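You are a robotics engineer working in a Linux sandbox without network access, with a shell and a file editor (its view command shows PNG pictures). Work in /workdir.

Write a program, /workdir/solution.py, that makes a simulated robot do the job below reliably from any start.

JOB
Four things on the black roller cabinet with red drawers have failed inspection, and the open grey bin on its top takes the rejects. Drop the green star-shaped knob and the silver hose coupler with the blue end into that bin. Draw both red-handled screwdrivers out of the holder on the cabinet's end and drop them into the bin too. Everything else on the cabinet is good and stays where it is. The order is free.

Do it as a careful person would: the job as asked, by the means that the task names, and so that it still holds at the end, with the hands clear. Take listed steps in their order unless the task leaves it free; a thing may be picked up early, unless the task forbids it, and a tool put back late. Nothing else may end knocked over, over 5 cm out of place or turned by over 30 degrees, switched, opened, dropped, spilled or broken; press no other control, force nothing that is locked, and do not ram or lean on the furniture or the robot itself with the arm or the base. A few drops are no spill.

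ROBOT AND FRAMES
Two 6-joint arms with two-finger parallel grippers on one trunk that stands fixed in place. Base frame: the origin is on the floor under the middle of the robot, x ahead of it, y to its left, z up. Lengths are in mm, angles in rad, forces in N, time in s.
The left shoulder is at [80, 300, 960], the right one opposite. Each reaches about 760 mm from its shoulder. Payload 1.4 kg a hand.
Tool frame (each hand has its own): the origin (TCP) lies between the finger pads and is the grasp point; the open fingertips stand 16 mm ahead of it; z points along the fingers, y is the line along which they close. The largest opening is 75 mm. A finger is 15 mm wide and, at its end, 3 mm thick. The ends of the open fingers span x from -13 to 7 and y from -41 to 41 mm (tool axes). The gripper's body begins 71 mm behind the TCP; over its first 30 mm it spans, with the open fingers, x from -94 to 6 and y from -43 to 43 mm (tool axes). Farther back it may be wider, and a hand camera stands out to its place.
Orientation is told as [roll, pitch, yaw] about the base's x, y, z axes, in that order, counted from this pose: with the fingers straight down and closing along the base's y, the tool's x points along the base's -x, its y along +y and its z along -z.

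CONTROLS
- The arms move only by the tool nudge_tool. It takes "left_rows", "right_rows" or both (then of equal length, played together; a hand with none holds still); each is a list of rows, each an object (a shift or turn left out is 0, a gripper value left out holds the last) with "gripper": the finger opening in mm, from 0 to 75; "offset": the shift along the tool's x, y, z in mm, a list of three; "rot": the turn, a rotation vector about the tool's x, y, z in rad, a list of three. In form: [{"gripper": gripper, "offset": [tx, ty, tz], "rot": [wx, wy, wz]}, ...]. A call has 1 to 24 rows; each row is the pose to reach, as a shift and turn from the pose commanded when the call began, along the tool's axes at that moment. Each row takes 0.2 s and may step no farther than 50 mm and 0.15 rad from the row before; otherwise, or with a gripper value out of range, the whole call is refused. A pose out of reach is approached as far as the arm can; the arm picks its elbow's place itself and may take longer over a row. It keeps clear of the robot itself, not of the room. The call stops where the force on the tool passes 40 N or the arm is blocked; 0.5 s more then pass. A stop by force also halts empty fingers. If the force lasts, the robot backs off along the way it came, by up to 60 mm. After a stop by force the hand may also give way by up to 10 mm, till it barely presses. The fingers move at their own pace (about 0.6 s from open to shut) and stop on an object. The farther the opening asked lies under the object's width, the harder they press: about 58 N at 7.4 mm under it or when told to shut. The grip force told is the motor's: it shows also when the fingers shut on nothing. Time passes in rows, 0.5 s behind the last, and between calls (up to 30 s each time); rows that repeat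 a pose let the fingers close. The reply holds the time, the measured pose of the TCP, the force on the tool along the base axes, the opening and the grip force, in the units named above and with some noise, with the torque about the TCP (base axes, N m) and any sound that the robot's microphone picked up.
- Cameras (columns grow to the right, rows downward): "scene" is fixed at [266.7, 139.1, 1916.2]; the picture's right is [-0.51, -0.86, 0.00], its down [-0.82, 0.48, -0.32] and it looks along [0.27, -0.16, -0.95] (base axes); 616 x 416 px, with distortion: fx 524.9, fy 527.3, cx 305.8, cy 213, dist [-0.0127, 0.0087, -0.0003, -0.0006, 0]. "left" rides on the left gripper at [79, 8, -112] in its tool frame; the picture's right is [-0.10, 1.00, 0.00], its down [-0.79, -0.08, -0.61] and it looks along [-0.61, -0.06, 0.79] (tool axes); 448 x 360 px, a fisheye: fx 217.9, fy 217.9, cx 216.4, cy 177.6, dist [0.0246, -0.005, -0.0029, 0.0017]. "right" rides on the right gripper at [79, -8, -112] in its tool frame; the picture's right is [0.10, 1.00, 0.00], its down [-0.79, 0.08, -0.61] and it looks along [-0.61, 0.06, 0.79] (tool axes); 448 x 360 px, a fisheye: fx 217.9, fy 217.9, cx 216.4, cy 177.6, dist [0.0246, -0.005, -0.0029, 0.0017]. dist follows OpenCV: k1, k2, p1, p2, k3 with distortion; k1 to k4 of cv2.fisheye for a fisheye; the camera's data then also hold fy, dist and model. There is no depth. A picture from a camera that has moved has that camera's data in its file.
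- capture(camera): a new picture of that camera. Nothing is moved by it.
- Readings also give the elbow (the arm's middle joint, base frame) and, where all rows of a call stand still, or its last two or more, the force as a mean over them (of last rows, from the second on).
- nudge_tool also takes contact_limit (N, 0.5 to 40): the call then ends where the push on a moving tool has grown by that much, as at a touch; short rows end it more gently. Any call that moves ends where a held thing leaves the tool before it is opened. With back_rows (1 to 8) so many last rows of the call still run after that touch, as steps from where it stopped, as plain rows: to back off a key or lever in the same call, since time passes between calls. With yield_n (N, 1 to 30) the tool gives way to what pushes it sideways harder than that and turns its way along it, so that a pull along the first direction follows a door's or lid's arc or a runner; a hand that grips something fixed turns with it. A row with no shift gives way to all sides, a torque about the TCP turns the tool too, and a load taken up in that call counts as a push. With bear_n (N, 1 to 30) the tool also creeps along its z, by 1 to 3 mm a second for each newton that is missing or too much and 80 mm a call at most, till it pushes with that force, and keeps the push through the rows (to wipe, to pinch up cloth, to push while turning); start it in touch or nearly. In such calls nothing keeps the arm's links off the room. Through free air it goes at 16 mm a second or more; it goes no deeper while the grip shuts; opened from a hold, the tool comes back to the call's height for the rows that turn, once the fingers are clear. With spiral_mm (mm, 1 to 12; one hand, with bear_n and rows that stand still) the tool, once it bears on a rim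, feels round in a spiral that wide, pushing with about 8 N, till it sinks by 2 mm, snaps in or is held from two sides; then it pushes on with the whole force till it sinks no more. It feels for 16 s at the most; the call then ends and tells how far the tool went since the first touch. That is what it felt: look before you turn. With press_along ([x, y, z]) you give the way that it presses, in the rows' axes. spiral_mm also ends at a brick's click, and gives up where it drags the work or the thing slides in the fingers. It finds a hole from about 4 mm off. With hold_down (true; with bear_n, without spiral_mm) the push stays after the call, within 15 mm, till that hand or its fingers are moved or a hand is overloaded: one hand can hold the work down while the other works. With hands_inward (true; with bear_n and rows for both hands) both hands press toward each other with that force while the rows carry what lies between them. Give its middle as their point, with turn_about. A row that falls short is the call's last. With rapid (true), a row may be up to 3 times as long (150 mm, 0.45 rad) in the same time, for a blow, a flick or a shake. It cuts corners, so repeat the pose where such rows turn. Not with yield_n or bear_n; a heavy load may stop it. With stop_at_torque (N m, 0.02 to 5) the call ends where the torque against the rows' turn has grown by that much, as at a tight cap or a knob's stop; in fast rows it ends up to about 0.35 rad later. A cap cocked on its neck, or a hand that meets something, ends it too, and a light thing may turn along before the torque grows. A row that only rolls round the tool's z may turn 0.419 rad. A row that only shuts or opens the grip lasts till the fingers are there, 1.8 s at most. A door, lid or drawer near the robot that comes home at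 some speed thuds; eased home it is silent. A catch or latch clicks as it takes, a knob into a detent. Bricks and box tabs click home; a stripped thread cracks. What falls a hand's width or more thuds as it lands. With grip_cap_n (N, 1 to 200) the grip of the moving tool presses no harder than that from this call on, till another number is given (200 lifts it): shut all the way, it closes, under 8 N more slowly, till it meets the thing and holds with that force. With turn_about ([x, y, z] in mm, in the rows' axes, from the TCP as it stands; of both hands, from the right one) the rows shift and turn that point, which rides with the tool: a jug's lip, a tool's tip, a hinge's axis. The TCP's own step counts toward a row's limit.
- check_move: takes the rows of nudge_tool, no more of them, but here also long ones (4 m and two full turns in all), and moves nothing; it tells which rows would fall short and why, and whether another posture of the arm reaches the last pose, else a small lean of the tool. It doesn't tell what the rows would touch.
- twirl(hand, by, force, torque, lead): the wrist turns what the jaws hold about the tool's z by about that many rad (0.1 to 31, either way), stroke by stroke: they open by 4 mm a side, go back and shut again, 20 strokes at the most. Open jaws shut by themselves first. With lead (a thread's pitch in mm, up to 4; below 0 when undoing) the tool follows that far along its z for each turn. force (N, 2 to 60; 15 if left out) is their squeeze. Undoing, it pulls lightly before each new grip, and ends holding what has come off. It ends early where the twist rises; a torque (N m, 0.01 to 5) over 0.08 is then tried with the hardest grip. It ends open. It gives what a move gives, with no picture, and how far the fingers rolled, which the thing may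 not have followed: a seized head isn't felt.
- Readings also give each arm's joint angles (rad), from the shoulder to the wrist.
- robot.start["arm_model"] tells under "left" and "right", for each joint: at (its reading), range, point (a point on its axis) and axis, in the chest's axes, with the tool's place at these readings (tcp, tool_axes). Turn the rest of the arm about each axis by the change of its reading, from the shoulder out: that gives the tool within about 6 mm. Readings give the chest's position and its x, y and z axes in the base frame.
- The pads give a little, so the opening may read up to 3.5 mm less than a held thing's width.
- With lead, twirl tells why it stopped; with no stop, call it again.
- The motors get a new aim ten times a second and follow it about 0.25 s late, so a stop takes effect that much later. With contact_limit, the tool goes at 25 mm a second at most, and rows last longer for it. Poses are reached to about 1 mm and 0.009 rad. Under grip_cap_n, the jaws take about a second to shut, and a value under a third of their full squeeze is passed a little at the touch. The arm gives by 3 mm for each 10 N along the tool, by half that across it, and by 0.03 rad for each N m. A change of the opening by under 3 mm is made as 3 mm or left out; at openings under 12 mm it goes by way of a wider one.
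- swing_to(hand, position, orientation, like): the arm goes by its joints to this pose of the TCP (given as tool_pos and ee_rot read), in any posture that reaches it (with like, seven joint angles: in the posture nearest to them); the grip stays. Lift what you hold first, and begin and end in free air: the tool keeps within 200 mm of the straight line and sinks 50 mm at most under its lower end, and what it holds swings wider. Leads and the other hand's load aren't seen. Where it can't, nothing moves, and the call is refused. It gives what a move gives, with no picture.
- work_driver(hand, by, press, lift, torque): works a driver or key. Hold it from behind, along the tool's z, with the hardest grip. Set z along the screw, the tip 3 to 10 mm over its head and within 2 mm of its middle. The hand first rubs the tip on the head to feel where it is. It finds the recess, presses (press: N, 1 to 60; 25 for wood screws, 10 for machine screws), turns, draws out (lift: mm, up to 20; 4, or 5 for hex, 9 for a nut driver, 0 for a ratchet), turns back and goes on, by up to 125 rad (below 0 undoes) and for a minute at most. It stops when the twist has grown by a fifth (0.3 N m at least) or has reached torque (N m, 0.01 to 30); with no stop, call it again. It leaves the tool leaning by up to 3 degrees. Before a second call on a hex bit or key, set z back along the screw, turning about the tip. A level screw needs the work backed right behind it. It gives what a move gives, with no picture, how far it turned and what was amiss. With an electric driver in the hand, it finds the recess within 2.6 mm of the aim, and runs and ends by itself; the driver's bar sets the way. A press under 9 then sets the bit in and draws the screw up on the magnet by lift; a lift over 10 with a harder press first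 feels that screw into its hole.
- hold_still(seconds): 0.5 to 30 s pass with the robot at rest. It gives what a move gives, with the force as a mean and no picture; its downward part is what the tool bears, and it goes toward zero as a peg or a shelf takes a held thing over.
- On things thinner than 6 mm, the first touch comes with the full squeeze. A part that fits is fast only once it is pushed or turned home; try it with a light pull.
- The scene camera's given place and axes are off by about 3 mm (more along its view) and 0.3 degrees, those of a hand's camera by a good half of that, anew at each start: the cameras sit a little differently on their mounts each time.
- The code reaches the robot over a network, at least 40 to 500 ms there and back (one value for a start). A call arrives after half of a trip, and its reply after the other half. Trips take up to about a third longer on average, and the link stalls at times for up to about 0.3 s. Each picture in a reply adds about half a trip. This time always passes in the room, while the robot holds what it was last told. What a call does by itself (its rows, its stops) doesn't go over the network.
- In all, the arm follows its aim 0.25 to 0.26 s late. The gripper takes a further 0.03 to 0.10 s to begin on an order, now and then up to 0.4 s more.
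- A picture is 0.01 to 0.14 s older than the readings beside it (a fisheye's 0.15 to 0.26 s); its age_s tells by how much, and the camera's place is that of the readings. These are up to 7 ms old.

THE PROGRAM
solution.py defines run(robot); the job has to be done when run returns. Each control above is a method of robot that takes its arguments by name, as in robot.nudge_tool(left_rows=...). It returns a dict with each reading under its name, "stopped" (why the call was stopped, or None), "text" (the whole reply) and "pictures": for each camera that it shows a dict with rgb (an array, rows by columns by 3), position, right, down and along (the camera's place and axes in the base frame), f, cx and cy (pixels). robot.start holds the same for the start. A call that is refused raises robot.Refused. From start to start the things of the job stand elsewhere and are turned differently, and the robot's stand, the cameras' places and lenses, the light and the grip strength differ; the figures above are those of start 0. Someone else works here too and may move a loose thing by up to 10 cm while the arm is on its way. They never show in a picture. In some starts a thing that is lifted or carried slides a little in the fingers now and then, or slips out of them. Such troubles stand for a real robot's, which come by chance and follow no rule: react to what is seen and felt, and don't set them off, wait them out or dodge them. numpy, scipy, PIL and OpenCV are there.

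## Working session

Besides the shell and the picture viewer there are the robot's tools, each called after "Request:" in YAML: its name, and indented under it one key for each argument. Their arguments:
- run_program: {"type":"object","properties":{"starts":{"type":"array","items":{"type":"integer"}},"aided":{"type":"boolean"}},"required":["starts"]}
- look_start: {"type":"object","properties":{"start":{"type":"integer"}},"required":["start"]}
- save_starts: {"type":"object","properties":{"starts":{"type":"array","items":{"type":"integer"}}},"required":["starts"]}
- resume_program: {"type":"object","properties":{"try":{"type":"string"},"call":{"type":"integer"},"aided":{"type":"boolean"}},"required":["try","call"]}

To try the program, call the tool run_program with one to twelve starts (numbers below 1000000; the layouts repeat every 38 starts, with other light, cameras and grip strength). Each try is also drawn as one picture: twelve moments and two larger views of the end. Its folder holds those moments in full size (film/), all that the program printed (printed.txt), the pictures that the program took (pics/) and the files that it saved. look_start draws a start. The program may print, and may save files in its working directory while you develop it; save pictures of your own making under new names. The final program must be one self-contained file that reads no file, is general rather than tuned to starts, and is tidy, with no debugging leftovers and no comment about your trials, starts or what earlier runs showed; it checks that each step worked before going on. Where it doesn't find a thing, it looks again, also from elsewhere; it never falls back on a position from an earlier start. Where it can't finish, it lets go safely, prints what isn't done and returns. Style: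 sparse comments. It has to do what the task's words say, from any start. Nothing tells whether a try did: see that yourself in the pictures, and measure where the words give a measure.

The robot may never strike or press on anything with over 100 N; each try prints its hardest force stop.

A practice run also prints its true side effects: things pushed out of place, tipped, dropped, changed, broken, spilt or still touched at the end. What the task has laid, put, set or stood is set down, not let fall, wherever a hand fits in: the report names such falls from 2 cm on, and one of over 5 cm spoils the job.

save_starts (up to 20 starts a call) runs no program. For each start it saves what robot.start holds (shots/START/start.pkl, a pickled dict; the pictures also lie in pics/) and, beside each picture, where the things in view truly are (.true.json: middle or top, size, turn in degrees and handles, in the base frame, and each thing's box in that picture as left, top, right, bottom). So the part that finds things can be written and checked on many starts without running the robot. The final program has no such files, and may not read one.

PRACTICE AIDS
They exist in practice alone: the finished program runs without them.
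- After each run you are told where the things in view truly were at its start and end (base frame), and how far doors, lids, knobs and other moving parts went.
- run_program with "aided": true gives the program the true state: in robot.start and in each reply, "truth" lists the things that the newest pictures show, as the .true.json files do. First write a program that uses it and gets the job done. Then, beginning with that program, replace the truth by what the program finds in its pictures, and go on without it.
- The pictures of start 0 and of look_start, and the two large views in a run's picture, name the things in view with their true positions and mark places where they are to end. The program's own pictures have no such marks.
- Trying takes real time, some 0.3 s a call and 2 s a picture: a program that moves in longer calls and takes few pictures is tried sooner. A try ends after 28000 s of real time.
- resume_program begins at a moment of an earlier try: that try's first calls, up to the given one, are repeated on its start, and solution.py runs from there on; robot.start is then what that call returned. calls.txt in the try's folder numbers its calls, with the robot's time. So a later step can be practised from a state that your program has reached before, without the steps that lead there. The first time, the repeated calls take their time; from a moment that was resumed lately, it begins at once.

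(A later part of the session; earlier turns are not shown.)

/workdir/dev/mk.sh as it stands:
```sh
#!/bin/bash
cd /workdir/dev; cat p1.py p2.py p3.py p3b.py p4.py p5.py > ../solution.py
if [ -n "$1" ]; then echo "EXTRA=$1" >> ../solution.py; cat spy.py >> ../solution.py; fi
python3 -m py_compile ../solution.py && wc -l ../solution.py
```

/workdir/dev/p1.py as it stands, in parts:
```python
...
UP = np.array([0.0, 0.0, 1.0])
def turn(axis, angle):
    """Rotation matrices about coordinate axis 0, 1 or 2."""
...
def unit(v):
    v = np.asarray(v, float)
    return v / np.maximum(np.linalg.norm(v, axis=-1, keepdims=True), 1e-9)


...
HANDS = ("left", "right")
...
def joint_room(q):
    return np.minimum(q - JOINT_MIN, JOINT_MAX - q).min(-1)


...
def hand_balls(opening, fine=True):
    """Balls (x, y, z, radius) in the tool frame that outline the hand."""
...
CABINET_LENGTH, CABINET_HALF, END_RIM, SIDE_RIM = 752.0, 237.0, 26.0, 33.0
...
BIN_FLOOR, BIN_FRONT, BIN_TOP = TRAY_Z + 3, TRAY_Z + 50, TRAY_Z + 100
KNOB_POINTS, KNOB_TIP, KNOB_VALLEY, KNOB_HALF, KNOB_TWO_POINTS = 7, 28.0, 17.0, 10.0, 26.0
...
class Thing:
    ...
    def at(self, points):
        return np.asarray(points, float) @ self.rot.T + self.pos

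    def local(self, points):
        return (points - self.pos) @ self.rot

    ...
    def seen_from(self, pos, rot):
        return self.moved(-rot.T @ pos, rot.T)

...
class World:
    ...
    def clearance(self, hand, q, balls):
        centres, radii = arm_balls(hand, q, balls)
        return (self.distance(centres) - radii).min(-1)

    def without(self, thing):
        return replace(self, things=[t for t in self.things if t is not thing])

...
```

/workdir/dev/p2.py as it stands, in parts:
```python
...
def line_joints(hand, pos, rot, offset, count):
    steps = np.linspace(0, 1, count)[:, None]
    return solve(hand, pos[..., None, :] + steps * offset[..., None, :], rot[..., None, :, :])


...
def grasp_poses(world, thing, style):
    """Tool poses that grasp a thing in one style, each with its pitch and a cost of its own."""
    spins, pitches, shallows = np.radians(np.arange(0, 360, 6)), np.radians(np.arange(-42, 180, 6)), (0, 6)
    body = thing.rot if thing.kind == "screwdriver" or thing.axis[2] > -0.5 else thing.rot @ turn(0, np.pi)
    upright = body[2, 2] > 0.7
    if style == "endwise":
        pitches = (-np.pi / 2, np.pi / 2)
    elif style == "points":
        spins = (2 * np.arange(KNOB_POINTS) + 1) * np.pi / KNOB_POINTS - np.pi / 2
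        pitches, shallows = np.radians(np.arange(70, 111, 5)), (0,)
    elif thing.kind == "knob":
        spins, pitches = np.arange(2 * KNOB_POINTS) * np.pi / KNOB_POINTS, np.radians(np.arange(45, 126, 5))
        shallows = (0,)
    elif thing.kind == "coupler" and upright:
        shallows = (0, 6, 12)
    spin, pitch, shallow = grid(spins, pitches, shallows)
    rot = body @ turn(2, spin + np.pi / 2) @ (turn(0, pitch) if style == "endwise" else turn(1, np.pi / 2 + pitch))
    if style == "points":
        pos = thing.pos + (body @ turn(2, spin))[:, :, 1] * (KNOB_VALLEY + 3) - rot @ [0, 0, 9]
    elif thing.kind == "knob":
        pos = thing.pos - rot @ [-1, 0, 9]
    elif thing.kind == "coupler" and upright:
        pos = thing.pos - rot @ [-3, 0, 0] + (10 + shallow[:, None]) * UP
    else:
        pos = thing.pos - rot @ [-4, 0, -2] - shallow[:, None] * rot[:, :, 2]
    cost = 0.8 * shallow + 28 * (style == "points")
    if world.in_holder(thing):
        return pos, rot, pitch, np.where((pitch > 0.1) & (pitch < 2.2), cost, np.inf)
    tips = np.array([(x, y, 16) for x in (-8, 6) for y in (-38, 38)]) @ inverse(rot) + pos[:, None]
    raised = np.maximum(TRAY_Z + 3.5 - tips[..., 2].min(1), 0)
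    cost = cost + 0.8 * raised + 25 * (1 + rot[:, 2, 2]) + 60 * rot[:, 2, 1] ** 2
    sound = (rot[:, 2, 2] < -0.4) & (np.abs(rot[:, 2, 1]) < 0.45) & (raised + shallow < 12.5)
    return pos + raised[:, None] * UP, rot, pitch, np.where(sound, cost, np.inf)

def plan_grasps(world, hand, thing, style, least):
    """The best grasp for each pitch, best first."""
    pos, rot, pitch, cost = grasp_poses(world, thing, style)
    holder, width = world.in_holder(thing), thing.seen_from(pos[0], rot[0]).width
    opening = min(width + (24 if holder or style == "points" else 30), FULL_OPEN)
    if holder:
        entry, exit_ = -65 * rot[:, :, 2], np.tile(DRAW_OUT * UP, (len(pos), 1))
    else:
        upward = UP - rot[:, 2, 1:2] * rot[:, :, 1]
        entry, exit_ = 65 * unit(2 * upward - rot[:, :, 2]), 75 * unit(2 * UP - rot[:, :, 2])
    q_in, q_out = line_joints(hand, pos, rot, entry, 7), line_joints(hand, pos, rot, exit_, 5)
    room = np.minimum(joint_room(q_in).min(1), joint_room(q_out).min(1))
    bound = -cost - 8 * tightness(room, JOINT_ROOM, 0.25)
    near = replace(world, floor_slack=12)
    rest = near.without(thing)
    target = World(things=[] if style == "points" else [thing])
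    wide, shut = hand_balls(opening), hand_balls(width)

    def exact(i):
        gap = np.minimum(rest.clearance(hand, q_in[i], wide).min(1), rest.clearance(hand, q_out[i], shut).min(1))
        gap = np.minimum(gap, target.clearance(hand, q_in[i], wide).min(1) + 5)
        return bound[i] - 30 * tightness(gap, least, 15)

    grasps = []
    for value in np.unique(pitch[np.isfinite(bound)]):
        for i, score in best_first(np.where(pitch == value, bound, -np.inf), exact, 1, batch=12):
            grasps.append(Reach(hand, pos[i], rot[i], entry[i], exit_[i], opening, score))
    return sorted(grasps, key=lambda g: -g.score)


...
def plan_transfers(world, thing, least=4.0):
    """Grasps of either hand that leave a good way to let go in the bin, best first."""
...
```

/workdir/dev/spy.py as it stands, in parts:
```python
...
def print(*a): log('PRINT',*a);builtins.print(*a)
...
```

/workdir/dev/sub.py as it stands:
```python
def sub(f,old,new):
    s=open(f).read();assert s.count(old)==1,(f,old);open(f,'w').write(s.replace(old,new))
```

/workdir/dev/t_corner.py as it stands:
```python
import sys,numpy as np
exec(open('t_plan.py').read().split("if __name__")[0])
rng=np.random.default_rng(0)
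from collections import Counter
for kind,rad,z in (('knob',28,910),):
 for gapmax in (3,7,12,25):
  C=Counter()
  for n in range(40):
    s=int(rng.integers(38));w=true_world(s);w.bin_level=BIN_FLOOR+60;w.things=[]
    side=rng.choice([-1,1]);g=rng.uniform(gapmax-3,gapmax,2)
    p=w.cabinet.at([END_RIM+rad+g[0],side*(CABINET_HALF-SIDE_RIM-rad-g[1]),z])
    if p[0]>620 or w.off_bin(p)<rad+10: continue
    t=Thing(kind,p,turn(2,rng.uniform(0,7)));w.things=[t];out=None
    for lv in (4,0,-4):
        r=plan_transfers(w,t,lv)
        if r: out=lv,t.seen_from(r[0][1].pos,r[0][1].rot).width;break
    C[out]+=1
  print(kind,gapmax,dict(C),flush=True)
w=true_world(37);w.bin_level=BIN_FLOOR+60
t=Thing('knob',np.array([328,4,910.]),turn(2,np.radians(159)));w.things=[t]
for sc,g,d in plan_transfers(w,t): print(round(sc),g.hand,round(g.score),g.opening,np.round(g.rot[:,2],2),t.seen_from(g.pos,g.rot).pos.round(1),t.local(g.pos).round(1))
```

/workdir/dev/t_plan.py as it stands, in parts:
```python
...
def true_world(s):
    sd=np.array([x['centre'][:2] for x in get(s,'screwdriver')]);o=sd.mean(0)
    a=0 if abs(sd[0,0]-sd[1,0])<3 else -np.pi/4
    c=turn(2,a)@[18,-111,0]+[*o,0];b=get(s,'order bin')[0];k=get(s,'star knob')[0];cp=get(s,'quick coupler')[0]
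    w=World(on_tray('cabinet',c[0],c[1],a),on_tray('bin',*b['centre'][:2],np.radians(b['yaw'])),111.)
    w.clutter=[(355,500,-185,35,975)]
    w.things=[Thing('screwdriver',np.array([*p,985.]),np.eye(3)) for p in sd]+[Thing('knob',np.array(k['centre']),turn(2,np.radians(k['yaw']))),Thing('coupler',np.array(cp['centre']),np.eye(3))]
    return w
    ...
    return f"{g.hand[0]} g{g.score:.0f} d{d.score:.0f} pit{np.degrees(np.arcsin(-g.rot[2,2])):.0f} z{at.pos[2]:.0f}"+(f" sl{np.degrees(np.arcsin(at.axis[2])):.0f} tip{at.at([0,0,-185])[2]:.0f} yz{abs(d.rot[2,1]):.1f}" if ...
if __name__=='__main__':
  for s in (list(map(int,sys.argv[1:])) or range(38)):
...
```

View /workdir/view/b.png

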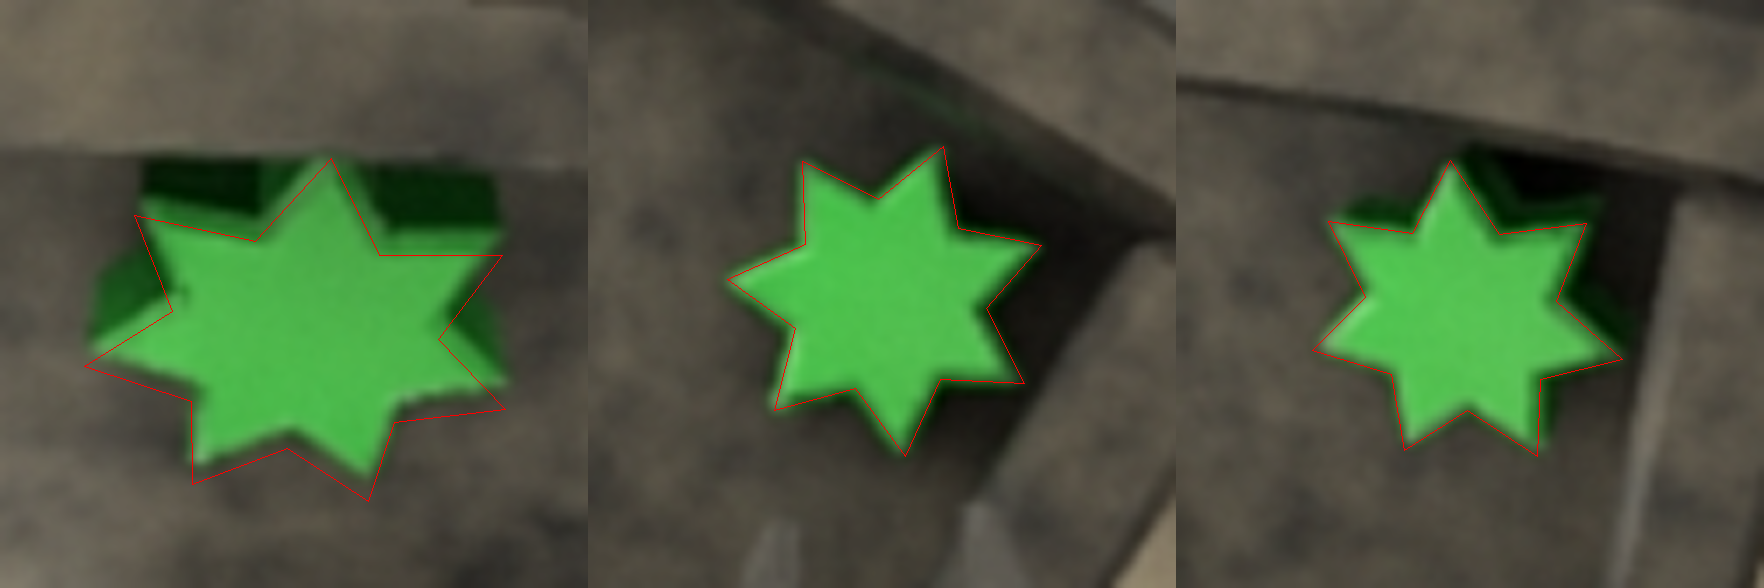

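```bash
cd /workdir/dev && cat > t_c2.py <<'E'
import sys,numpy as np
exec(open('t_plan.py').read().split("if __name__")[0])
np.set_printoptions(precision=2,suppress=True,linewidth=200)
w=true_world(37);w.bin_level=BIN_FLOOR+60
t=Thing('knob',np.array([328,4,910.]),turn(2,np.radians(159)));w.things=[t]
pos,rot,pitch,cost=grasp_poses(w,t,'points')
rest=replace(w,floor_slack=12).without(t)
for h in HANDS:
  upward = UP - rot[:, 2, 1:2] * rot[:, :, 1]
  entry, exit_ = 65 * unit(2 * upward - rot[:, :, 2]), 75 * unit(2 * UP - rot[:, :, 2])
  qi,qo=line_joints(h,pos,rot,entry,7),line_joints(h,pos,rot,exit_,5)
  for i in range(len(pos)):
    if (pos[i]-t.pos)[0]>8 and round(np.degrees(pitch[i])) in (70,90,110): print(h,(pos[i]-t.pos).round(),round(np.degrees(pitch[i])),'room',joint_room(qi[i]).min().round(2),joint_room(qo[i]).min().round(2),qo[i,-1],'gap',rest.clearance(h,qi[i],hand_balls(50)).min().round(1))
E
python3 t_c2.py
```

```text
left [16. -6. 11.] 70 room 0.43 0.39 [-0.84  0.39  1.29  1.15 -0.16 -0.45] gap 2.5
left [19. -7. 10.] 90 room -0.2 -0.25 [-0.77  0.91  0.44  1.79 -0.   -0.41] gap -9.2
left [22. -8. 11.] 110 room -0.45 -0.46 [-0.72  1.03  0.44  2.    0.12 -0.34] gap -11.3
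left [15.  9. 11.] 70 room 0.13 0.08 [-0.85  0.49  1.13  1.45 -0.34 -1.37] gap -0.2
left [17. 10. 10.] 90 room 0.02 -0.03 [-0.68  0.61  0.96  1.57 -0.   -1.22] gap 1.6
left [20. 12. 11.] 110 room -0.2 -0.26 [-0.54  0.83  0.69  1.79  0.31 -1.05] gap -3.9
right [16. -6. 11.] 70 room 0.18 0.13 [0.87 0.5  1.12 1.4  0.33 1.21] gap 2.5
right [19. -7. 10.] 90 room -0.04 -0.09 [0.71 0.7  0.82 1.62 0.   1.08] gap -9.2
right [22. -8. 11.] 110 room -0.38 -0.4 [ 0.58  0.98  0.44  1.93 -0.28  0.92] gap -18.9
right [15.  9. 11.] 70 room 0.44 0.4 [0.85 0.41 1.27 1.13 0.11 0.3 ] gap -0.2
right [17. 10. 10.] 90 room -0.23 -0.24 [0.81 0.92 0.44 1.78 0.   0.27] gap 1.6
right [20. 12. 11.] 110 room -0.45 -0.46 [ 0.77  1.04  0.44  2.   -0.08  0.23] gap -8.5
```

```bash
cd /workdir/dev && python3 - <<'E'
from sub import sub
sub('p2.py','pitches, shallows = np.radians(np.arange(70, 111, 5)), (0,)','pitches = np.radians(np.arange(65, 111, 5))')
sub('p2.py','* (KNOB_VALLEY + 3) - rot @ [0, 0, 9]','* (KNOB_VALLEY + 5) - (9 + shallow[:, None]) * rot[:, :, 2]')
sub('p2.py','(24 if holder or style == "points" else 30)','(18 if style == "points" else 24 if holder else 30)')
E
python3 t_corner.py; grep -n '"points"' p2.py | awk '{print length($0)}'
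```

```text
knob 3 {(4, 26.0): 19, None: 11, (0, 26.0): 4, (-4, 26.0): 2}
knob 7 {None: 13, (4, 26.0): 17, (-4, 26.0): 4, (0, 26.0): 3}
knob 12 {(4, 26.0): 20, (-4, 52.0): 9, None: 2, (0, 26.0): 2}
knob 25 {(4, 52.0): 27, (0, 52.0): 3}
-52 left -47 44.0 [ 0.24 -0.09 -0.97] [21.7  0.   5.1] [-19.7   0.   10.5]
-56 left -51 44.0 [ 0.32 -0.12 -0.94] [21.4 -0.   3.5] [-18.9   0.   10.6]
-58 right -55 44.0 [ 0.32 -0.12 -0.94] [21.4 -0.   3.5] [-18.9   0.   10.6]
-59 right -55 44.0 [ 0.24 -0.09 -0.97] [21.7  0.   5.1] [-19.7   0.   10.5]
75
30
28
54
92
67
```

```bash
cd /workdir/dev && cat > t_c3.py <<'E'
import sys,numpy as np
exec(open('t_plan.py').read().split("if __name__")[0])
rng=np.random.default_rng(0)
for s in range(38):
    w=true_world(s);k=w.things[2];L=w.cabinet.local(k.pos);w.bin_level=BIN_FLOOR+60
    for side in (-1,1):
        c=np.array([END_RIM+28+5,side*(CABINET_HALF-SIDE_RIM-33),910])
        d=np.linalg.norm(c[:2]-L[:2])
        if d<112:
            out=[]
            for yaw in (0,.22,.45,.67):
                t=Thing('knob',w.cabinet.at(c),turn(2,yaw));w.things=[t];o=None
                for lv in (4,0,-4):
                    r=plan_transfers(w,t,lv)
                    if r: o=lv,t.seen_from(r[0][1].pos,r[0][1].rot).width;break
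                out.append(o)
            print(s,side,L[:2].round(),round(d),t.pos[:2].round(),out)
E
python3 t_c3.py
```

```text
2 -1 [ 62. -85.] 86 [327. -67.] [(4, 26.0), (4, 26.0), (4, 26.0), (4, 26.0)]
4 -1 [ 73. -68.] 104 [ 378. -266.] [(4, 26.0), (4, 26.0), (4, 26.0), (4, 26.0)]
5 -1 [  56. -142.] 29 [362. -31.] [(4, 26.0), (4, 26.0), (4, 26.0), (4, 26.0)]
7 -1 [ 64. -75.] 96 [291. -31.] [(4, 26.0), (4, 26.0), (4, 26.0), (4, 26.0)]
10 -1 [ 77. -75.] 98 [291. -31.] [(4, 26.0), (4, 26.0), (4, 26.0), (4, 26.0)]
13 -1 [ 55. -71.] 100 [ 291. -102.] [(4, 26.0), (4, 26.0), (4, 26.0), (4, 26.0)]
14 -1 [ 80. -82.] 91 [ 378. -266.] [(4, 26.0), (4, 26.0), (4, 26.0), (4, 26.0)]
15 -1 [ 57. -82.] 89 [397.   4.] [(4, 26.0), (4, 26.0), (4, 26.0), (4, 26.0)]
18 -1 [  63. -100.] 71 [362. -31.] [(4, 26.0), (4, 26.0), (4, 26.0), (4, 26.0)]
19 -1 [ 65. -79.] 92 [ 362. -102.] [(4, 26.0), (4, 26.0), (4, 26.0), (4, 26.0)]
25 -1 [ 52. -85.] 86 [291.  39.] [(4, 26.0), (4, 26.0), (4, 26.0), (4, 26.0)]
28 -1 [ 160. -124.] 112 [ 428. -216.] [(4, 26.0), (4, 26.0), (4, 26.0), (4, 26.0)]
30 -1 [ 53. -94.] 77 [362. -31.] [(4, 26.0), (4, 26.0), (4, 26.0), (4, 26.0)]
31 -1 [ 60. -94.] 77 [362. -31.] [(4, 26.0), (4, 26.0), (4, 26.0), (4, 26.0)]
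32 -1 [ 55. -68.] 103 [397.   4.] [(0, 26.0), (4, 26.0), (4, 26.0), (4, 26.0)]
34 -1 [  54. -102.] 69 [291. -31.] [(4, 26.0), (4, 26.0), (4, 26.0), (4, 26.0)]
36 -1 [  77. -147.] 30 [327. -67.] [(4, 26.0), (4, 26.0), (4, 26.0), (4, 26.0)]
37 -1 [ 56. -88.] 83 [327.   4.] [(4, 26.0), (4, 26.0), (4, 26.0), (4, 26.0)]
```

```bash
cd /workdir/dev && ./mk.sh 0 && sed -i 's/cost = 0.8 \* shallow + 28 \* (style == "points")/cost = 0.8 * shallow - 60 * (style == "points")/' ../solution.py && grep -c '\- 60 \* (style' ../solution.py
```

```text
1452 ../solution.py
1
```

Request:
run_program:
  starts: [0,8,9,14,19,20]
  aided: true

```text
start 0: the program ran to its end; ended at 223 s after 89 calls; force stops 0; side effects: none; picture: runs/018_start0/film.png
truly, at the start (base frame, mm): quick coupler middle [461.0, 11.0, 932.0], turned -16.0 degrees; order bin middle [641.0, -50.0, 950.0], turned -43.0 degrees; star knob middle [535.0, 72.0, 910.0], turned -99.0 degrees; screwdriver middle [565.0, 210.0, 910.0], turned 153.0 degrees; screwdriver middle [590.0, 235.0, 910.0], turned 153.0 degrees; impact socket middle [516.0, -71.0, 813.0], turned 45.0 degrees; impact socket middle [481.0, -35.0, 813.0], turned 45.0 degrees; top cabinet drawer middle [709.0, -203.0, 810.0], slid to 0.0 (shut 0.0, open 360.0); bearing flange middle [742.0, -269.0, 930.0], turned 45.0 degrees; fifth cabinet drawer middle [710.0, -202.0, 730.0], slid to 0.0 (shut 0.0, open 360.0); fourth cabinet drawer middle [710.0, -202.0, 650.0], slid to 0.0 (shut 0.0, open 360.0); shop rag middle [793.0, -191.0, 912.0], its own corners [[877.0, -219.0, 901.0], [821.0, -136.0, 901.0], [710.0, -220.0, 936.0], [799.0, -143.0, 906.0]], 44% lying open; push rod middle [825.0, -331.0, 904.0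], turned 60.0 degrees
truly, at the end (base frame, mm): quick coupler middle [571.0, -88.0, 921.0], turned 90.0 degrees; order bin middle [639.0, -47.0, 950.0], turned -44.0 degrees; star knob middle [628.0, -77.0, 942.0], turned -95.0 degrees; screwdriver middle [649.0, -57.0, 916.0], turned 57.0 degrees; screwdriver middle [650.0, -33.0, 921.0], turned 12.0 degrees
truly, parts that move: top cabinet drawer slides from 0 (shut) to 360 (open) mm: 0 at the start, 0 to 0 on the way, 0 at the end; fifth cabinet drawer slides from 0 (shut) to 360 (open) mm: 0 at the start, 0 to 0 on the way, 0 at the end; fourth cabinet drawer slides from 0 (shut) to 360 (open) mm: 0 at the start, 0 to 0 on the way, 0 at the end; wrench socket turns from 0 (shut) to 360 (open) degrees: -0 at the start, -0 to -0 on the way, -0 at the end; wrench trigger slides from 0 (shut) to 6 (open) mm: -0 at the start, -0 to -0 on the way, -0 at the end
In the bin: 2 screwdriver.
In the bin: 1 coupler.
In the bin: 1 knob.

start 8: the program ran to its end; ended at 267 s after 109 calls; force stops 0; side effects: none; picture: runs/018_start8/film.png
truly, at the start (base frame, mm): quick coupler middle [375.0, 4.0, 932.0], turned 59.0 degrees; order bin middle [637.0, -52.0, 950.0], turned 134.0 degrees; star knob middle [582.0, 119.0, 910.0], turned 12.0 degrees; screwdriver middle [530.0, 245.0, 910.0], turned 153.0 degrees; screwdriver middle [554.0, 270.0, 910.0], turned 153.0 degrees; impact socket middle [516.0, -71.0, 813.0], turned 45.0 degrees; impact socket middle [481.0, -35.0, 813.0], turned 45.0 degrees; impact socket middle [445.0, 0.0, 813.0], turned 45.0 degrees; top cabinet drawer middle [674.0, -168.0, 810.0], slid to 0.0 (shut 0.0, open 360.0); bearing flange middle [707.0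, -233.0, 930.0], turned 45.0 degrees; fifth cabinet drawer middle [674.0, -167.0, 730.0], slid to 0.0 (shut 0.0, open 360.0); fourth cabinet drawer middle [674.0, -167.0, 650.0], slid to 0.0 (shut 0.0, open 360.0); shop rag middle [758.0, -156.0, 912.0], its own corners [[842.0, -184.0, 901.0], [785.0, -100.0, 901.0], [675.0, -185.0, 936.0], [763.0, -108.0, 906.0]], 44% lying open; push rod middle [790.0, -296.0, 904.0], turned 60.0 degrees
truly, at the end (base frame, mm): quick coupler middle [606.0, -63.0, 941.0], turned -109.0 degrees; order bin middle [632.0, -49.0, 950.0], turned 135.0 degrees; star knob middle [602.0, -81.0, 914.0], turned 18.0 degrees; screwdriver middle [600.0, -18.0, 916.0], turned -128.0 degrees; screwdriver middle [651.0, -68.0, 916.0], turned -114.0 degrees
truly, parts that move: top cabinet drawer slides from 0 (shut) to 360 (open) mm: 0 at the start, 0 to 0 on the way, 0 at the end; fifth cabinet drawer slides from 0 (shut) to 360 (open) mm: 0 at the start, 0 to 0 on the way, 0 at the end; fourth cabinet drawer slides from 0 (shut) to 360 (open) mm: 0 at the start, 0 to 0 on the way, 0 at the end; wrench socket turns from 0 (shut) to 360 (open) degrees: -0 at the start, -0 to -0 on the way, -0 at the end; wrench trigger slides from 0 (shut) to 6 (open) mm: -0 at the start, -0 to -0 on the way, -0 at the end; wrench direction slider slides from 0 (shut) to 16 (open) mm: 0 at the start, 0 to 0 on the way, 0 at the end
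The coupler slipped out while it was lifted.
In the bin: 2 screwdriver.
In the bin: 1 coupler.
In the bin: 1 knob.

start 9: the program ran to its end; ended at 240 s after 97 calls; force stops 0; side effects: none; picture: runs/018_start9/film.png
truly, at the start (base frame, mm): quick coupler middle [395.0, -63.0, 932.0], turned 22.0 degrees; order bin middle [612.0, -97.0, 950.0], turned 110.0 degrees; star knob middle [493.0, 31.0, 910.0], turned 28.0 degrees; screwdriver middle [530.0, 175.0, 910.0], turned 153.0 degrees; screwdriver middle [554.0, 199.0, 910.0], turned 153.0 degrees; top cabinet drawer middle [674.0, -238.0, 810.0], slid to 0.0 (shut 0.0, open 360.0); bearing flange middle [707.0, -304.0, 930.0], turned 45.0 degrees; fifth cabinet drawer middle [674.0, -238.0, 730.0], slid to 0.0 (shut 0.0, open 360.0); fourth cabinet drawer middle [674.0, -238.0, 650.0], slid to 0.0 (shut 0.0, open 360.0)
truly, at the end (base frame, mm): quick coupler middle [643.0, -92.0, 921.0], turned 111.0 degrees; order bin middle [611.0, -97.0, 950.0], turned 110.0 degrees; star knob middle [576.0, -119.0, 914.0], turned 0.0 degrees; screwdriver middle [597.0, -56.0, 916.0], turned -153.0 degrees; screwdriver middle [625.0, -135.0, 916.0], turned -159.0 degrees
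truly, parts that move: top cabinet drawer slides from 0 (shut) to 360 (open) mm: 0 at the start, 0 to 0 on the way, 0 at the end; fifth cabinet drawer slides from 0 (shut) to 360 (open) mm: 0 at the start, 0 to 0 on the way, 0 at the end; fourth cabinet drawer slides from 0 (shut) to 360 (open) mm: 0 at the start, 0 to 0 on the way, 0 at the end; wrench socket turns from 0 (shut) to 360 (open) degrees: -0 at the start, -0 to -0 on the way, -0 at the end; wrench trigger slides from 0 (shut) to 6 (open) mm: -0 at the start, -0 to -0 on the way, -0 at the end; wrench direction slider slides from 0 (shut) to 16 (open) mm: 0 at the start, 0 to 0 on the way, 0 at the end
The coupler is not where it was.
In the bin: 2 screwdriver.
In the bin: 1 coupler.
In the bin: 1 knob.

start 14: the program ran to its end; ended at 753 s after 322 calls; force stops 1, the hardest at 62 N; side effects: none; picture: runs/018_start14/film.png
truly, at the start (base frame, mm): quick coupler middle [376.0, -276.0, 932.0], turned -103.0 degrees; order bin middle [559.0, 6.0, 950.0], turned 96.0 degrees; star knob middle [399.0, -178.0, 910.0], turned 62.0 degrees; screwdriver middle [301.0, -2.0, 910.0], turned -162.0 degrees; screwdriver middle [301.0, 33.0, 910.0], turned -162.0 degrees; top cabinet drawer middle [695.0, -192.0, 810.0], slid to 0.0 (shut 0.0, open 360.0); fifth cabinet drawer middle [695.0, -191.0, 730.0], slid to 0.0 (shut 0.0, open 360.0); bearing flange middle [765.0, -215.0, 930.0], turned 90.0 degrees; fourth cabinet drawer middle [695.0, -191.0, 650.0], slid to 0.0 (shut 0.0, open 360.0)
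truly, at the end (base frame, mm): quick coupler middle [576.0, -5.0, 921.0], turned -70.0 degrees; order bin middle [558.0, 5.0, 950.0], turned 96.0 degrees; star knob middle [370.0, -151.0, 910.0], turned 77.0 degrees; screwdriver middle [564.0, -49.0, 916.0], turned -167.0 degrees; screwdriver middle [557.0, 26.0, 916.0], turned 31.0 degrees
truly, parts that move: top cabinet drawer slides from 0 (shut) to 360 (open) mm: 0 at the start, 0 to 0 on the way, 0 at the end; fifth cabinet drawer slides from 0 (shut) to 360 (open) mm: 0 at the start, 0 to 0 on the way, 0 at the end; fourth cabinet drawer slides from 0 (shut) to 360 (open) mm: 0 at the start, 0 to 0 on the way, 0 at the end; wrench socket turns from 0 (shut) to 360 (open) degrees: -0 at the start, -0 to -0 on the way, -0 at the end; wrench trigger slides from 0 (shut) to 6 (open) mm: -0 at the start, -0 to -0 on the way, -0 at the end; wrench direction slider slides from 0 (shut) to 16 (open) mm: 0 at the start, 0 to 0 on the way, 0 at the end
The knob could not be gripped.
The knob could not be gripped.
The knob could not be gripped.
The knob could not be gripped.
The knob could not be gripped.
The knob could not be gripped.
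The knob could not be gripped.
The knob could not be gripped.
The knob could not be gripped.
The knob could not be gripped.
The knob could not be gripped.
The knob could not be gripped.
The knob could not be gripped.
In the bin: 2 screwdriver.
In the bin: 1 coupler.
Not done: 1 knob not in the bin.

start 19: the program ran to its end; ended at 951 s after 349 calls; force stops 2, the hardest at 47 N; side effects: none; picture: runs/018_start19/film.png
truly, at the start (base frame, mm): quick coupler middle [473.0, -216.0, 932.0], turned -94.0 degrees; order bin middle [649.0, -58.0, 950.0], turned 48.0 degrees; star knob middle [431.0, -42.0, 910.0], turned -173.0 degrees; screwdriver middle [494.0, 139.0, 910.0], turned 153.0 degrees; screwdriver middle [519.0, 164.0, 910.0], turned 153.0 degrees; top cabinet drawer middle [639.0, -274.0, 810.0], slid to 0.0 (shut 0.0, open 360.0); bearing flange middle [672.0, -339.0, 930.0], turned 45.0 degrees; fifth cabinet drawer middle [639.0, -273.0, 730.0], slid to 0.0 (shut 0.0, open 360.0); fourth cabinet drawer middle [639.0, -273.0, 650.0], slid to 0.0 (shut 0.0, open 360.0); shop rag middle [722.0, -262.0, 912.0], its own corners [[806.0, -290.0, 901.0], [750.0, -206.0, 901.0], [639.0, -291.0, 936.0], [728.0, -214.0, 906.0]], 44% lying open
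truly, at the end (base frame, mm): quick coupler middle [617.0, -38.0, 926.0], turned -72.0 degrees; order bin middle [649.0, -58.0, 950.0], turned 48.0 degrees; star knob middle [377.0, -76.0, 910.0], turned -123.0 degrees; screwdriver middle [656.0, -49.0, 916.0], turned 112.0 degrees; screwdriver middle [680.0, -23.0, 916.0], turned 127.0 degrees; bearing flange middle [672.0, -339.0, 930.0], turned 45.0 degrees
truly, parts that move: top cabinet drawer slides from 0 (shut) to 360 (open) mm: 0 at the start, 0 to 0 on the way, 0 at the end; fifth cabinet drawer slides from 0 (shut) to 360 (open) mm: 0 at the start, 0 to 0 on the way, 0 at the end; fourth cabinet drawer slides from 0 (shut) to 360 (open) mm: 0 at the start, 0 to 0 on the way, 0 at the end; wrench socket turns from 0 (shut) to 360 (open) degrees: -0 at the start, -0 to -0 on the way, -0 at the end; wrench trigger slides from 0 (shut) to 6 (open) mm: -0 at the start, -0 to -0 on the way, -0 at the end; wrench direction slider slides from 0 (shut) to 16 (open) mm: 0 at the start, 0 to 0 on the way, 0 at the end
The knob could not be gripped.
The knob could not be gripped.
The knob could not be gripped.
The knob could not be gripped.
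The knob could not be gripped.
The coupler is not where it was.
The knob could not be gripped.
The knob could not be gripped.
The knob could not be gripped.
The knob could not be gripped.
The knob could not be gripped.
The knob could not be gripped.
The knob could not be gripped.
In the bin: 2 screwdriver.
In the bin: 1 coupler.
Not done: 1 knob not in the bin.

start 20: the program ran to its end; ended at 233 s after 89 calls; force stops 0; side effects: none; picture: runs/018_start20/film.png
truly, at the start (base frame, mm): quick coupler middle [413.0, -55.0, 932.0], turned 109.0 degrees; order bin middle [643.0, -60.0, 950.0], turned 139.0 degrees; star knob middle [471.0, 1.0, 910.0], turned -72.0 degrees; screwdriver middle [494.0, 210.0, 910.0], turned 153.0 degrees; screwdriver middle [519.0, 235.0, 910.0], turned 153.0 degrees; impact socket middle [445.0, -71.0, 813.0], turned 45.0 degrees; impact socket middle [410.0, -35.0, 813.0], turned 45.0 degrees; top cabinet drawer middle [639.0, -203.0, 810.0], slid to 0.0 (shut 0.0, open 360.0); bearing flange middle [672.0, -269.0, 930.0], turned 45.0 degrees; fifth cabinet drawer middle [639.0, -202.0, 730.0], slid to 0.0 (shut 0.0, open 360.0); fourth cabinet drawer middle [639.0, -202.0, 650.0], slid to 0.0 (shut 0.0, open 360.0); shop rag middle [722.0, -191.0, 912.0], its own corners [[806.0, -219.0, 901.0], [750.0, -136.0, 901.0], [639.0, -220.0, 936.0], [728.0, -143.0, 906.0]], 44% lying open; push rod middle [754.0, -331.0, 904.0], turned 60.0 degrees
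truly, at the end (base frame, mm): quick coupler middle [599.0, -148.0, 923.0], turned -136.0 degrees; order bin middle [641.0, -60.0, 950.0], turned 139.0 degrees; star knob middle [592.0, -76.0, 914.0], turned -30.0 degrees; screwdriver middle [661.0, -67.0, 916.0], turned -105.0 degrees; screwdriver middle [635.0, -71.0, 916.0], turned -95.0 degrees
truly, parts that move: top cabinet drawer slides from 0 (shut) to 360 (open) mm: 0 at the start, 0 to 0 on the way, 0 at the end; fifth cabinet drawer slides from 0 (shut) to 360 (open) mm: 0 at the start, 0 to 0 on the way, 0 at the end; fourth cabinet drawer slides from 0 (shut) to 360 (open) mm: 0 at the start, 0 to 0 on the way, 0 at the end; wrench socket turns from 0 (shut) to 360 (open) degrees: -0 at the start, -0 to -0 on the way, -0 at the end; wrench trigger slides from 0 (shut) to 6 (open) mm: -0 at the start, -0 to -0 on the way, -0 at the end; wrench direction slider slides from 0 (shut) to 16 (open) mm: 0 at the start, 0 to 0 on the way, 0 at the end
In the bin: 2 screwdriver.
In the bin: 1 coupler.
In the bin: 1 knob.
```

```bash
cd /workdir/runs && for s in 0 20; do echo == $s; grep -A16 "CHOOSE ('kn" 018_start$s/trace.txt | cut -c1-200 | sed 's/  */ /g' | head -15; done; echo == 14;  grep -A17 "CHOOSE ('kn" 018_start14/trace.txt | cut -c1-200 | sed 's/  */ /g' | head -58
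```

```text
== 0
CHOOSE ('kn[535.4 71.3 910. ]', 'left', array([531. , 74.3, 920.4]), array([ 0.4, -0.3, -0.9]), -17)
 #74 191.9 l n17 [518.0, 81.5, 985.8] F[-8.9, 5.2, -3.1] op75.1 g0.1 
 #75 shot left
LOOK kn2(0.77) bi3(0.86) n 14 [ 0.4 0.1 -0.3 -0.5 1. 0.4] [-1.2 2.2 -0.1]
 #76 193.5 l n1 [520.0, 78.6, 980.2] F[-7.3, 3.4, -3.2] op75.1 g0.0 
 #77 196.0 l n6 [528.5, 73.6, 948.0] F[1.4, -1.2, 2.8] op75.1 g0.2 
 #78 198.5 l n8 [528.7, 70.6, 919.1] F[-0.5, -0.2, 2.3] op75.1 g0.1 
CLOSE_IN True [530.8 74. 920.4] [-0.4 -1.7 0.2] -17
 #79 200.3 l n4 [529.4, 70.6, 917.7] F[0.8, 0.2, 1.8] op52.7 g57.7 
 #80 202.5 l n7 [516.2, 78.9, 974.5] F[-7.0, 3.5, -4.8] op52.7 g57.9 
 #81 203.8 l n2 [518.7, 79.1, 996.5] F[1.1, -1.1, -0.8] op52.7 g57.6 
 #82 206.3 l n8 [563.7, -52.2, 1063.5] F[-10.4, 7.5, -5.7] op52.7 g57.6 
 #83 shot scene co[571 -88 921]t88 bi[639 -47 950]t0 kn[ 572 -54 1059]t29 sc[649 -57 916]t45 sc[650 -33 921]t135
 #84 209.9 l n8 [585.6, -73.9, 1022.5] F[-6.7, 5.2, -1.5] op52.4 g57.6 
 #85 212.3 l n8 [595.9, -81.7, 993.5] F[-6.2, 4.4, -2.7] op52.4 g57.7 
== 20
CHOOSE ('kn[471.8 -2.3 910. ]', 'right', array([468.3, -5.5, 920.5]), array([ 0.3, 0.3, -0.9]), -5)
 #74 200.3 r n19 [458.4, -11.0, 992.8] F[-4.7, -4.0, -2.4] op75.0 g0.0 
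 #75 shot right
LOOK kn1(0.91) bi2(0.95) n 11 [-0.4 0.1 0.3 0.4 0.8 -0.7] [-0.2 0.7 -0.2]
 #76 202.2 r n2 [460.9, -6.0, 988.3] F[-6.3, -5.7, -4.1] op75.0 g0.0 
 #77 204.9 r n7 [466.2, 1.0, 948.1] F[1.5, 0.3, 2.1] op75.0 g0.0 
 #78 207.2 r n7 [467.4, 0.2, 924.4] F[1.8, 1.5, 1.9] op75.0 g0.0 
CLOSE_IN True [468.1 -5.3 920.5] [ 0.4 -0.2 1. ] -5
 #79 209.0 r n4 [466.8, 1.4, 922.0] F[-3.2, -1.7, 0.2] op52.3 g56.8 
 #80 211.3 r n7 [458.0, -7.7, 984.0] F[5.0, 2.5, 1.9] op52.3 g56.6 
 #81 212.7 r n2 [459.7, -7.5, 998.3] F[-7.9, -5.7, -5.9] op52.3 g57.0 
 #82 216.0 r n11 [594.8, -121.9, 1071.2] F[8.7, 1.0, 2.4] op52.3 g56.8 
 #83 shot scene co[ 599 -148 923]t79 bi[641 -60 950]t0 kn[ 597 -112 1061]t35 sc[661 -67 916]t135 sc[635 -71 916]t45
 #84 219.6 r n8 [609.5, -104.3, 1034.9] F[0.4, -0.4, 2.1] op52.3 g57.1 
 #85 222.3 r n9 [615.9, -90.4, 1006.1] F[-1.5, -1.1, -1.6] op52.3 g57.1 
== 14
CHOOSE ('kn[ 394.1 -175.4 910. ]', 'right', array([ 414.1, -171.4, 920.3]), array([ 0.2, 0. , -1. ]), 58)
 #63 156.6 r n14 [412.0, -173.0, 987.1] F[-3.2, -1.4, -1.6] op44.1 g0.1 
 #64 shot right
LOOK co1(0.87) kn0(0.93) bi1(0.94) n 11 [ 0.1 0.1 0.6 -0.2 0.1 1.1] [-4.5 -0.8 0.5]
 #65 157.9 r n1 [417.9, -170.8, 987.4] F[-5.8, -2.2, -2.5] op44.1 g0.2 
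 #66 160.4 r n7 [420.4, -170.6, 949.7] F[0.2, -0.1, 1.6] op44.1 g0.1 
 #67 162.7 r n8 [421.4, -171.3, 924.3] F[-0.6, 0.5, 2.8] op44.1 g0.0 
CLOSE_IN True [ 414.2 -171.5 920.3] [ 0.9 -0.3 1.3] 58
 #68 165.3 r n4 [421.1, -171.4, 921.1] F[0.1, 0.8, 0.5] op0.0 g40.2 
 #69 167.9 r n4 [421.1, -171.2, 921.0] F[-0.5, 0.1, 1.0] op44.4 g0.0 
PRINT The knob could not be gripped.
 #70 171.4 r n9 [415.1, -173.6, 976.1] F[-4.5, -0.5, -3.9] op44.4 g0.0 
 #71 175.1 r n14 [297.3, -443.5, 1126.9] F[2.5, -2.0, 5.5] op44.4 g0.2 
 #72 shot scene co[ 376 -276 932]t0 bi[558 5 950]t0 kn[ 384 -177 910]t0 sc[563 -45 916]t177 sc[563 16 916]t3
SURVEY True dict_values([2, 0, 0]) co[ 370. -273.9 932. ] kn[ 378.4 -174.1 910. ] bi[553. 5.2 0. ]
 #73 180.2 r n19 [374.4, -202.5, 1051.1] F[-3.1, -0.4, -4.4] op16.4 g0.0 
 #74 shot right
LOOK co2(0.91) kn0(0.84) bi0(0.00) n 12 [ 0.1 0.1 0.6 -0.2 0.1 1.1] [-4.4 -0.7 0.4]
--
CHOOSE ('kn[ 378.3 -174.4 910. ]', 'right', array([ 398.8, -174.5, 920.3]), array([ 0.2, -0. , -1. ]), 58)
 #81 200.6 r n13 [398.1, -178.2, 983.3] F[-3.4, -1.2, -2.2] op44.4 g0.0 
 #82 shot right
LOOK co1(0.84) kn0(0.93) bi0(0.96) n 19 [ 0. -0.2 0.7 -0.2 0.2 1.1] [-4.3 -0. 0.1]
 #83 202.1 r n2 [402.3, -173.1, 987.5] F[-4.3, -2.8, -3.5] op44.4 g0.0 
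 #84 204.7 r n7 [405.1, -172.1, 949.8] F[0.9, 0.2, 1.8] op44.4 g0.0 
 #85 206.9 r n8 [405.1, -173.4, 921.9] F[-0.1, 0.9, 1.2] op44.4 g0.1 
CLOSE_IN True [ 398.8 -174. 920.3] [-0.1 0.4 -0.3] 58
 #86 209.0 r n4 [407.1, -173.2, 920.0] F[-1.4, -0.8, 0.1] op0.0 g42.5 
 #87 211.7 r n4 [404.4, -173.4, 918.5] F[2.3, 1.0, -0.4] op44.1 g0.1 
PRINT The knob could not be gripped.
 #88 215.2 r n9 [397.2, -175.6, 980.4] F[-1.9, -2.1, -1.9] op44.1 g0.0 
 #89 218.7 r n13 [294.9, -445.8, 1127.3] F[1.8, -1.4, 3.9] op44.1 g0.0 
 #90 shot scene co[ 376 -276 932]t0 bi[558 5 950]t0 kn[ 371 -171 910]t0 sc[563 -45 916]t177 sc[563 16 916]t3
SURVEY True dict_values([2, 0, 0]) co[ 369.5 -274. 932. ] kn[ 365.8 -168.2 910. ] bi[552.7 4.4 0. ]
 #91 223.9 r n19 [360.0, -198.1, 1051.0] F[-2.5, -0.8, -0.8] op16.1 g0.1 
 #92 shot right
LOOK co2(0.74) kn1(0.83) bi0(0.00) n 20 [ 0. -0.2 0.7 -0.2 0.1 1.1] [-4.2 -0.2 0. ]
--
CHOOSE ('kn[ 365.7 -168.1 910. ]', 'right', array([ 383. , -178.9, 920.3]), array([ 0.1, -0.1, -1. ]), 58)
 #99 244.8 r n13 [378.1, -180.0, 985.7] F[-2.1, -1.5, -1.1] op44.1 g0.0 
 #100 shot right
LOOK co3(0.81) kn0(0.87) bi3(0.80) n 27 [-0.1 -0.1 0.7 -0.2 0. 1.1] [-4.3 0.4 -0.1]
 #101 246.2 r n2 [387.6, -175.8, 987.2] F[-4.6, -1.8, -2.8] op44.1 g0.0 
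 #102 248.8 r n7 [388.4, -175.9, 947.9] F[0.2, 0.1, 1.5] op44.1 g0.1 
 #103 251.0 r n8 [389.6, -176.6, 935.8] F[-1.1, 1.1, 8.3] op44.1 g0.1 
 #104 252.7 r n5 [389.5, -176.9, 935.4] F[1.5, 2.0, 16.7] op44.1 g0.0 
 #105 254.4 r n5 [389.8, -177.1, 934.8] F[-3.2, 0.1, 20.1] op44.1 g0.2 
 #106 256.1 r n5 [390.0, -177.0, 933.0] F[-2.8, 0.7, 25.7] op44.1 g0.0 
CLOSE_IN False [ 382.9 -179.1 920.3] [ 1.2 1.6 10.5] 58
PRINT The knob could not be gripped.
 #107 259.1 r n8 [385.6, -180.4, 937.9] F[-5.2, -2.8, -0.9] op44.1 g0.0 
 #108 262.7 r n13 [302.2, -439.5, 1133.8] F[1.5, 0.4, 1.2] op44.1 g0.1 
 #109 shot scene co[ 376 -276 932]t0 bi[558 5 950]t0 kn[ 371 -174 910]t0 sc[563 -45 916]t177 sc[563 16 916]t3
SURVEY True dict_values([2, 0, 0]) co[ 369.5 -274. 932. ] kn[ 365.7 -171.4 910. ] bi[552.6 4.6 0. ]
 #110 267.8 r n19 [366.1, -198.1, 1051.9] F[-5.9, -0.7, -4.6] op16.1 g0.0 
 #111 shot right
--
CHOOSE ('kn[ 365.8 -171.2 910. ]', 'right', array([ 383. , -182.2, 920.3]), array([ 0.1, -0.1, -1. ]), 58)
```

```bash
cd /workdir/runs && for s in 8 9 19; do echo "== $s"; grep -A9 "CHOOSE ('kn" 018_start$s/trace.txt | grep -E " n4 .* g[3-9][0-9]\." | grep -oE "op[0-9.]+ g[0-9.]+" | tr '\n' ';'; echo; done; grep -h STOP 018_start1[49]/trace.txt | cut -c1-220; echo; grep -B14 -A12 "slipped" 018_start8/trace.txt | cut -c1-190 | sed 's/  */ /g'
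```

```text
== 8
op52.4 g59.0;
== 9
op52.1 g52.0;
== 19
op0.0 g42.9;op0.0 g45.4;op0.0 g45.9;op0.0 g45.6;op0.0 g44.6;op0.0 g45.4;op0.0 g45.4;op0.0 g42.7;op0.0 g45.0;op0.0 g40.0;op0.0 g45.3;
  #221 523.6 r n5 [389.8, -193.0, 917.2] F[-0.1, -0.3, 0.6] op43.8 g0.1 STOP stopped in row 5 (right hand): the force on the tool passed its limit at 62 N (the readings are from after the stop); the commanded pose is now
  #146 400.9 r n5 [395.2, -79.8, 920.3] F[-0.3, 0.7, 2.4] op44.5 g0.1 STOP stopped in row 5 (right hand): the force on the tool passed its limit at 40 N (the readings are from after the stop); the commanded pose is now t
  #267 717.9 r n5 [392.5, -85.7, 920.1] F[0.2, 2.1, 1.4] op43.6 g0.0 STOP stopped in row 3 (right hand): the force on the tool passed its limit at 47 N (the readings are from after the stop); the commanded pose is now th

 #74 186.5 l n20 [290.5, 450.1, 1143.6] F[1.5, -1.5, 1.2] op70.4 g0.0 
 #75 shot scene co[375 4 932]t0 bi[632 -49 950]t0 kn[618 -66 914]t0 sc[600 -18 916]t90 sc[651 -68 916]t177
SURVEY True dict_values([2, 0, 1]) co[382.1 5.2 932. ] bi[641.4 -49.3 0. ]
CHOOSE ('co[382.1 5.2 932. ]', 'right', array([384.4, 4.5, 955.8]), array([ 0.6, -0.2, -0.8]), -26)
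 #76 192.0 r n18 [342.0, -266.2, 1096.1] F[1.2, -1.3, 1.0] op63.6 g0.0 
 #77 196.3 r n18 [368.3, -3.6, 1017.0] F[-2.5, -8.0, -3.2] op63.6 g0.1 
 #78 shot right
LOOK co1(0.88) bi0(0.00) n 11 [-0.1 -0.3 0. -1.8 0.6 -1.5] [-1.4 4.1 0.2]
 #79 197.6 r n1 [368.0, -0.9, 1016.1] F[0.8, 0.1, 0.4] op63.6 g0.1 
 #80 200.3 r n7 [375.8, 1.6, 976.0] F[0.2, 3.4, 2.4] op63.6 g0.1 
 #81 202.6 r n8 [382.1, -4.5, 951.4] F[1.3, 4.8, 1.6] op63.6 g0.0 
CLOSE_IN True [384.2 3.8 955.8] [1.3 0.4 0.5] -26
 #82 204.3 r n4 [381.9, -5.1, 950.9] F[0.9, 1.4, 1.6] op34.7 g58.7 
 #83 206.8 r n7 [368.8, -2.2, 1009.5] F[0.1, 0.4, 0.6] op0.0 g42.9 STOP stopped in row 7 (right hand): the held thing left the tool; the commanded pose is now the measured one stopped in ro
PRINT The coupler slipped out while it was lifted.
 #84 211.2 r n18 [346.1, -254.5, 1086.9] F[1.8, 1.2, 2.0] op0.0 g42.9 
 #85 215.6 r n18 [292.8, -441.3, 1119.8] F[0.7, 1.9, 1.4] op0.0 g42.6 
 #86 shot scene co[425 35 917]t88 bi[632 -49 950]t0 kn[618 -66 914]t0 sc[600 -18 916]t90 sc[651 -68 916]t177
SURVEY True dict_values([2, 0, 1]) co[434.5 34.3 917. ]ax[0.7 0.7 0. ] bi[641.3 -50.7 0. ]
 #87 220.2 l n16 [428.4, 109.3, 1075.8] F[-6.8, 1.2, -5.4] op16.3 g0.1 
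 #88 shot left
LOOK bi6(0.80) n 12 [ 0.5 1.2 -0.4 4.5 -0.5 0.6] [19.5 -2.9 0.4]
 #89 222.5 l n5 [394.8, 71.9, 1074.7] F[5.7, -1.7, 3.2] op16.3 g0.1 
 #90 shot left
LOOK bi10(0.78) n 13 [ 0.5 1.1 -0.1 4.3 -0.6 0.4] [19.8 -3.5 0.5]
 #91 225.8 l n10 [421.8, 163.0, 1111.6] F[1.3, 1.3, 1.4] op16.3 g0.1 
 #92 shot left
```

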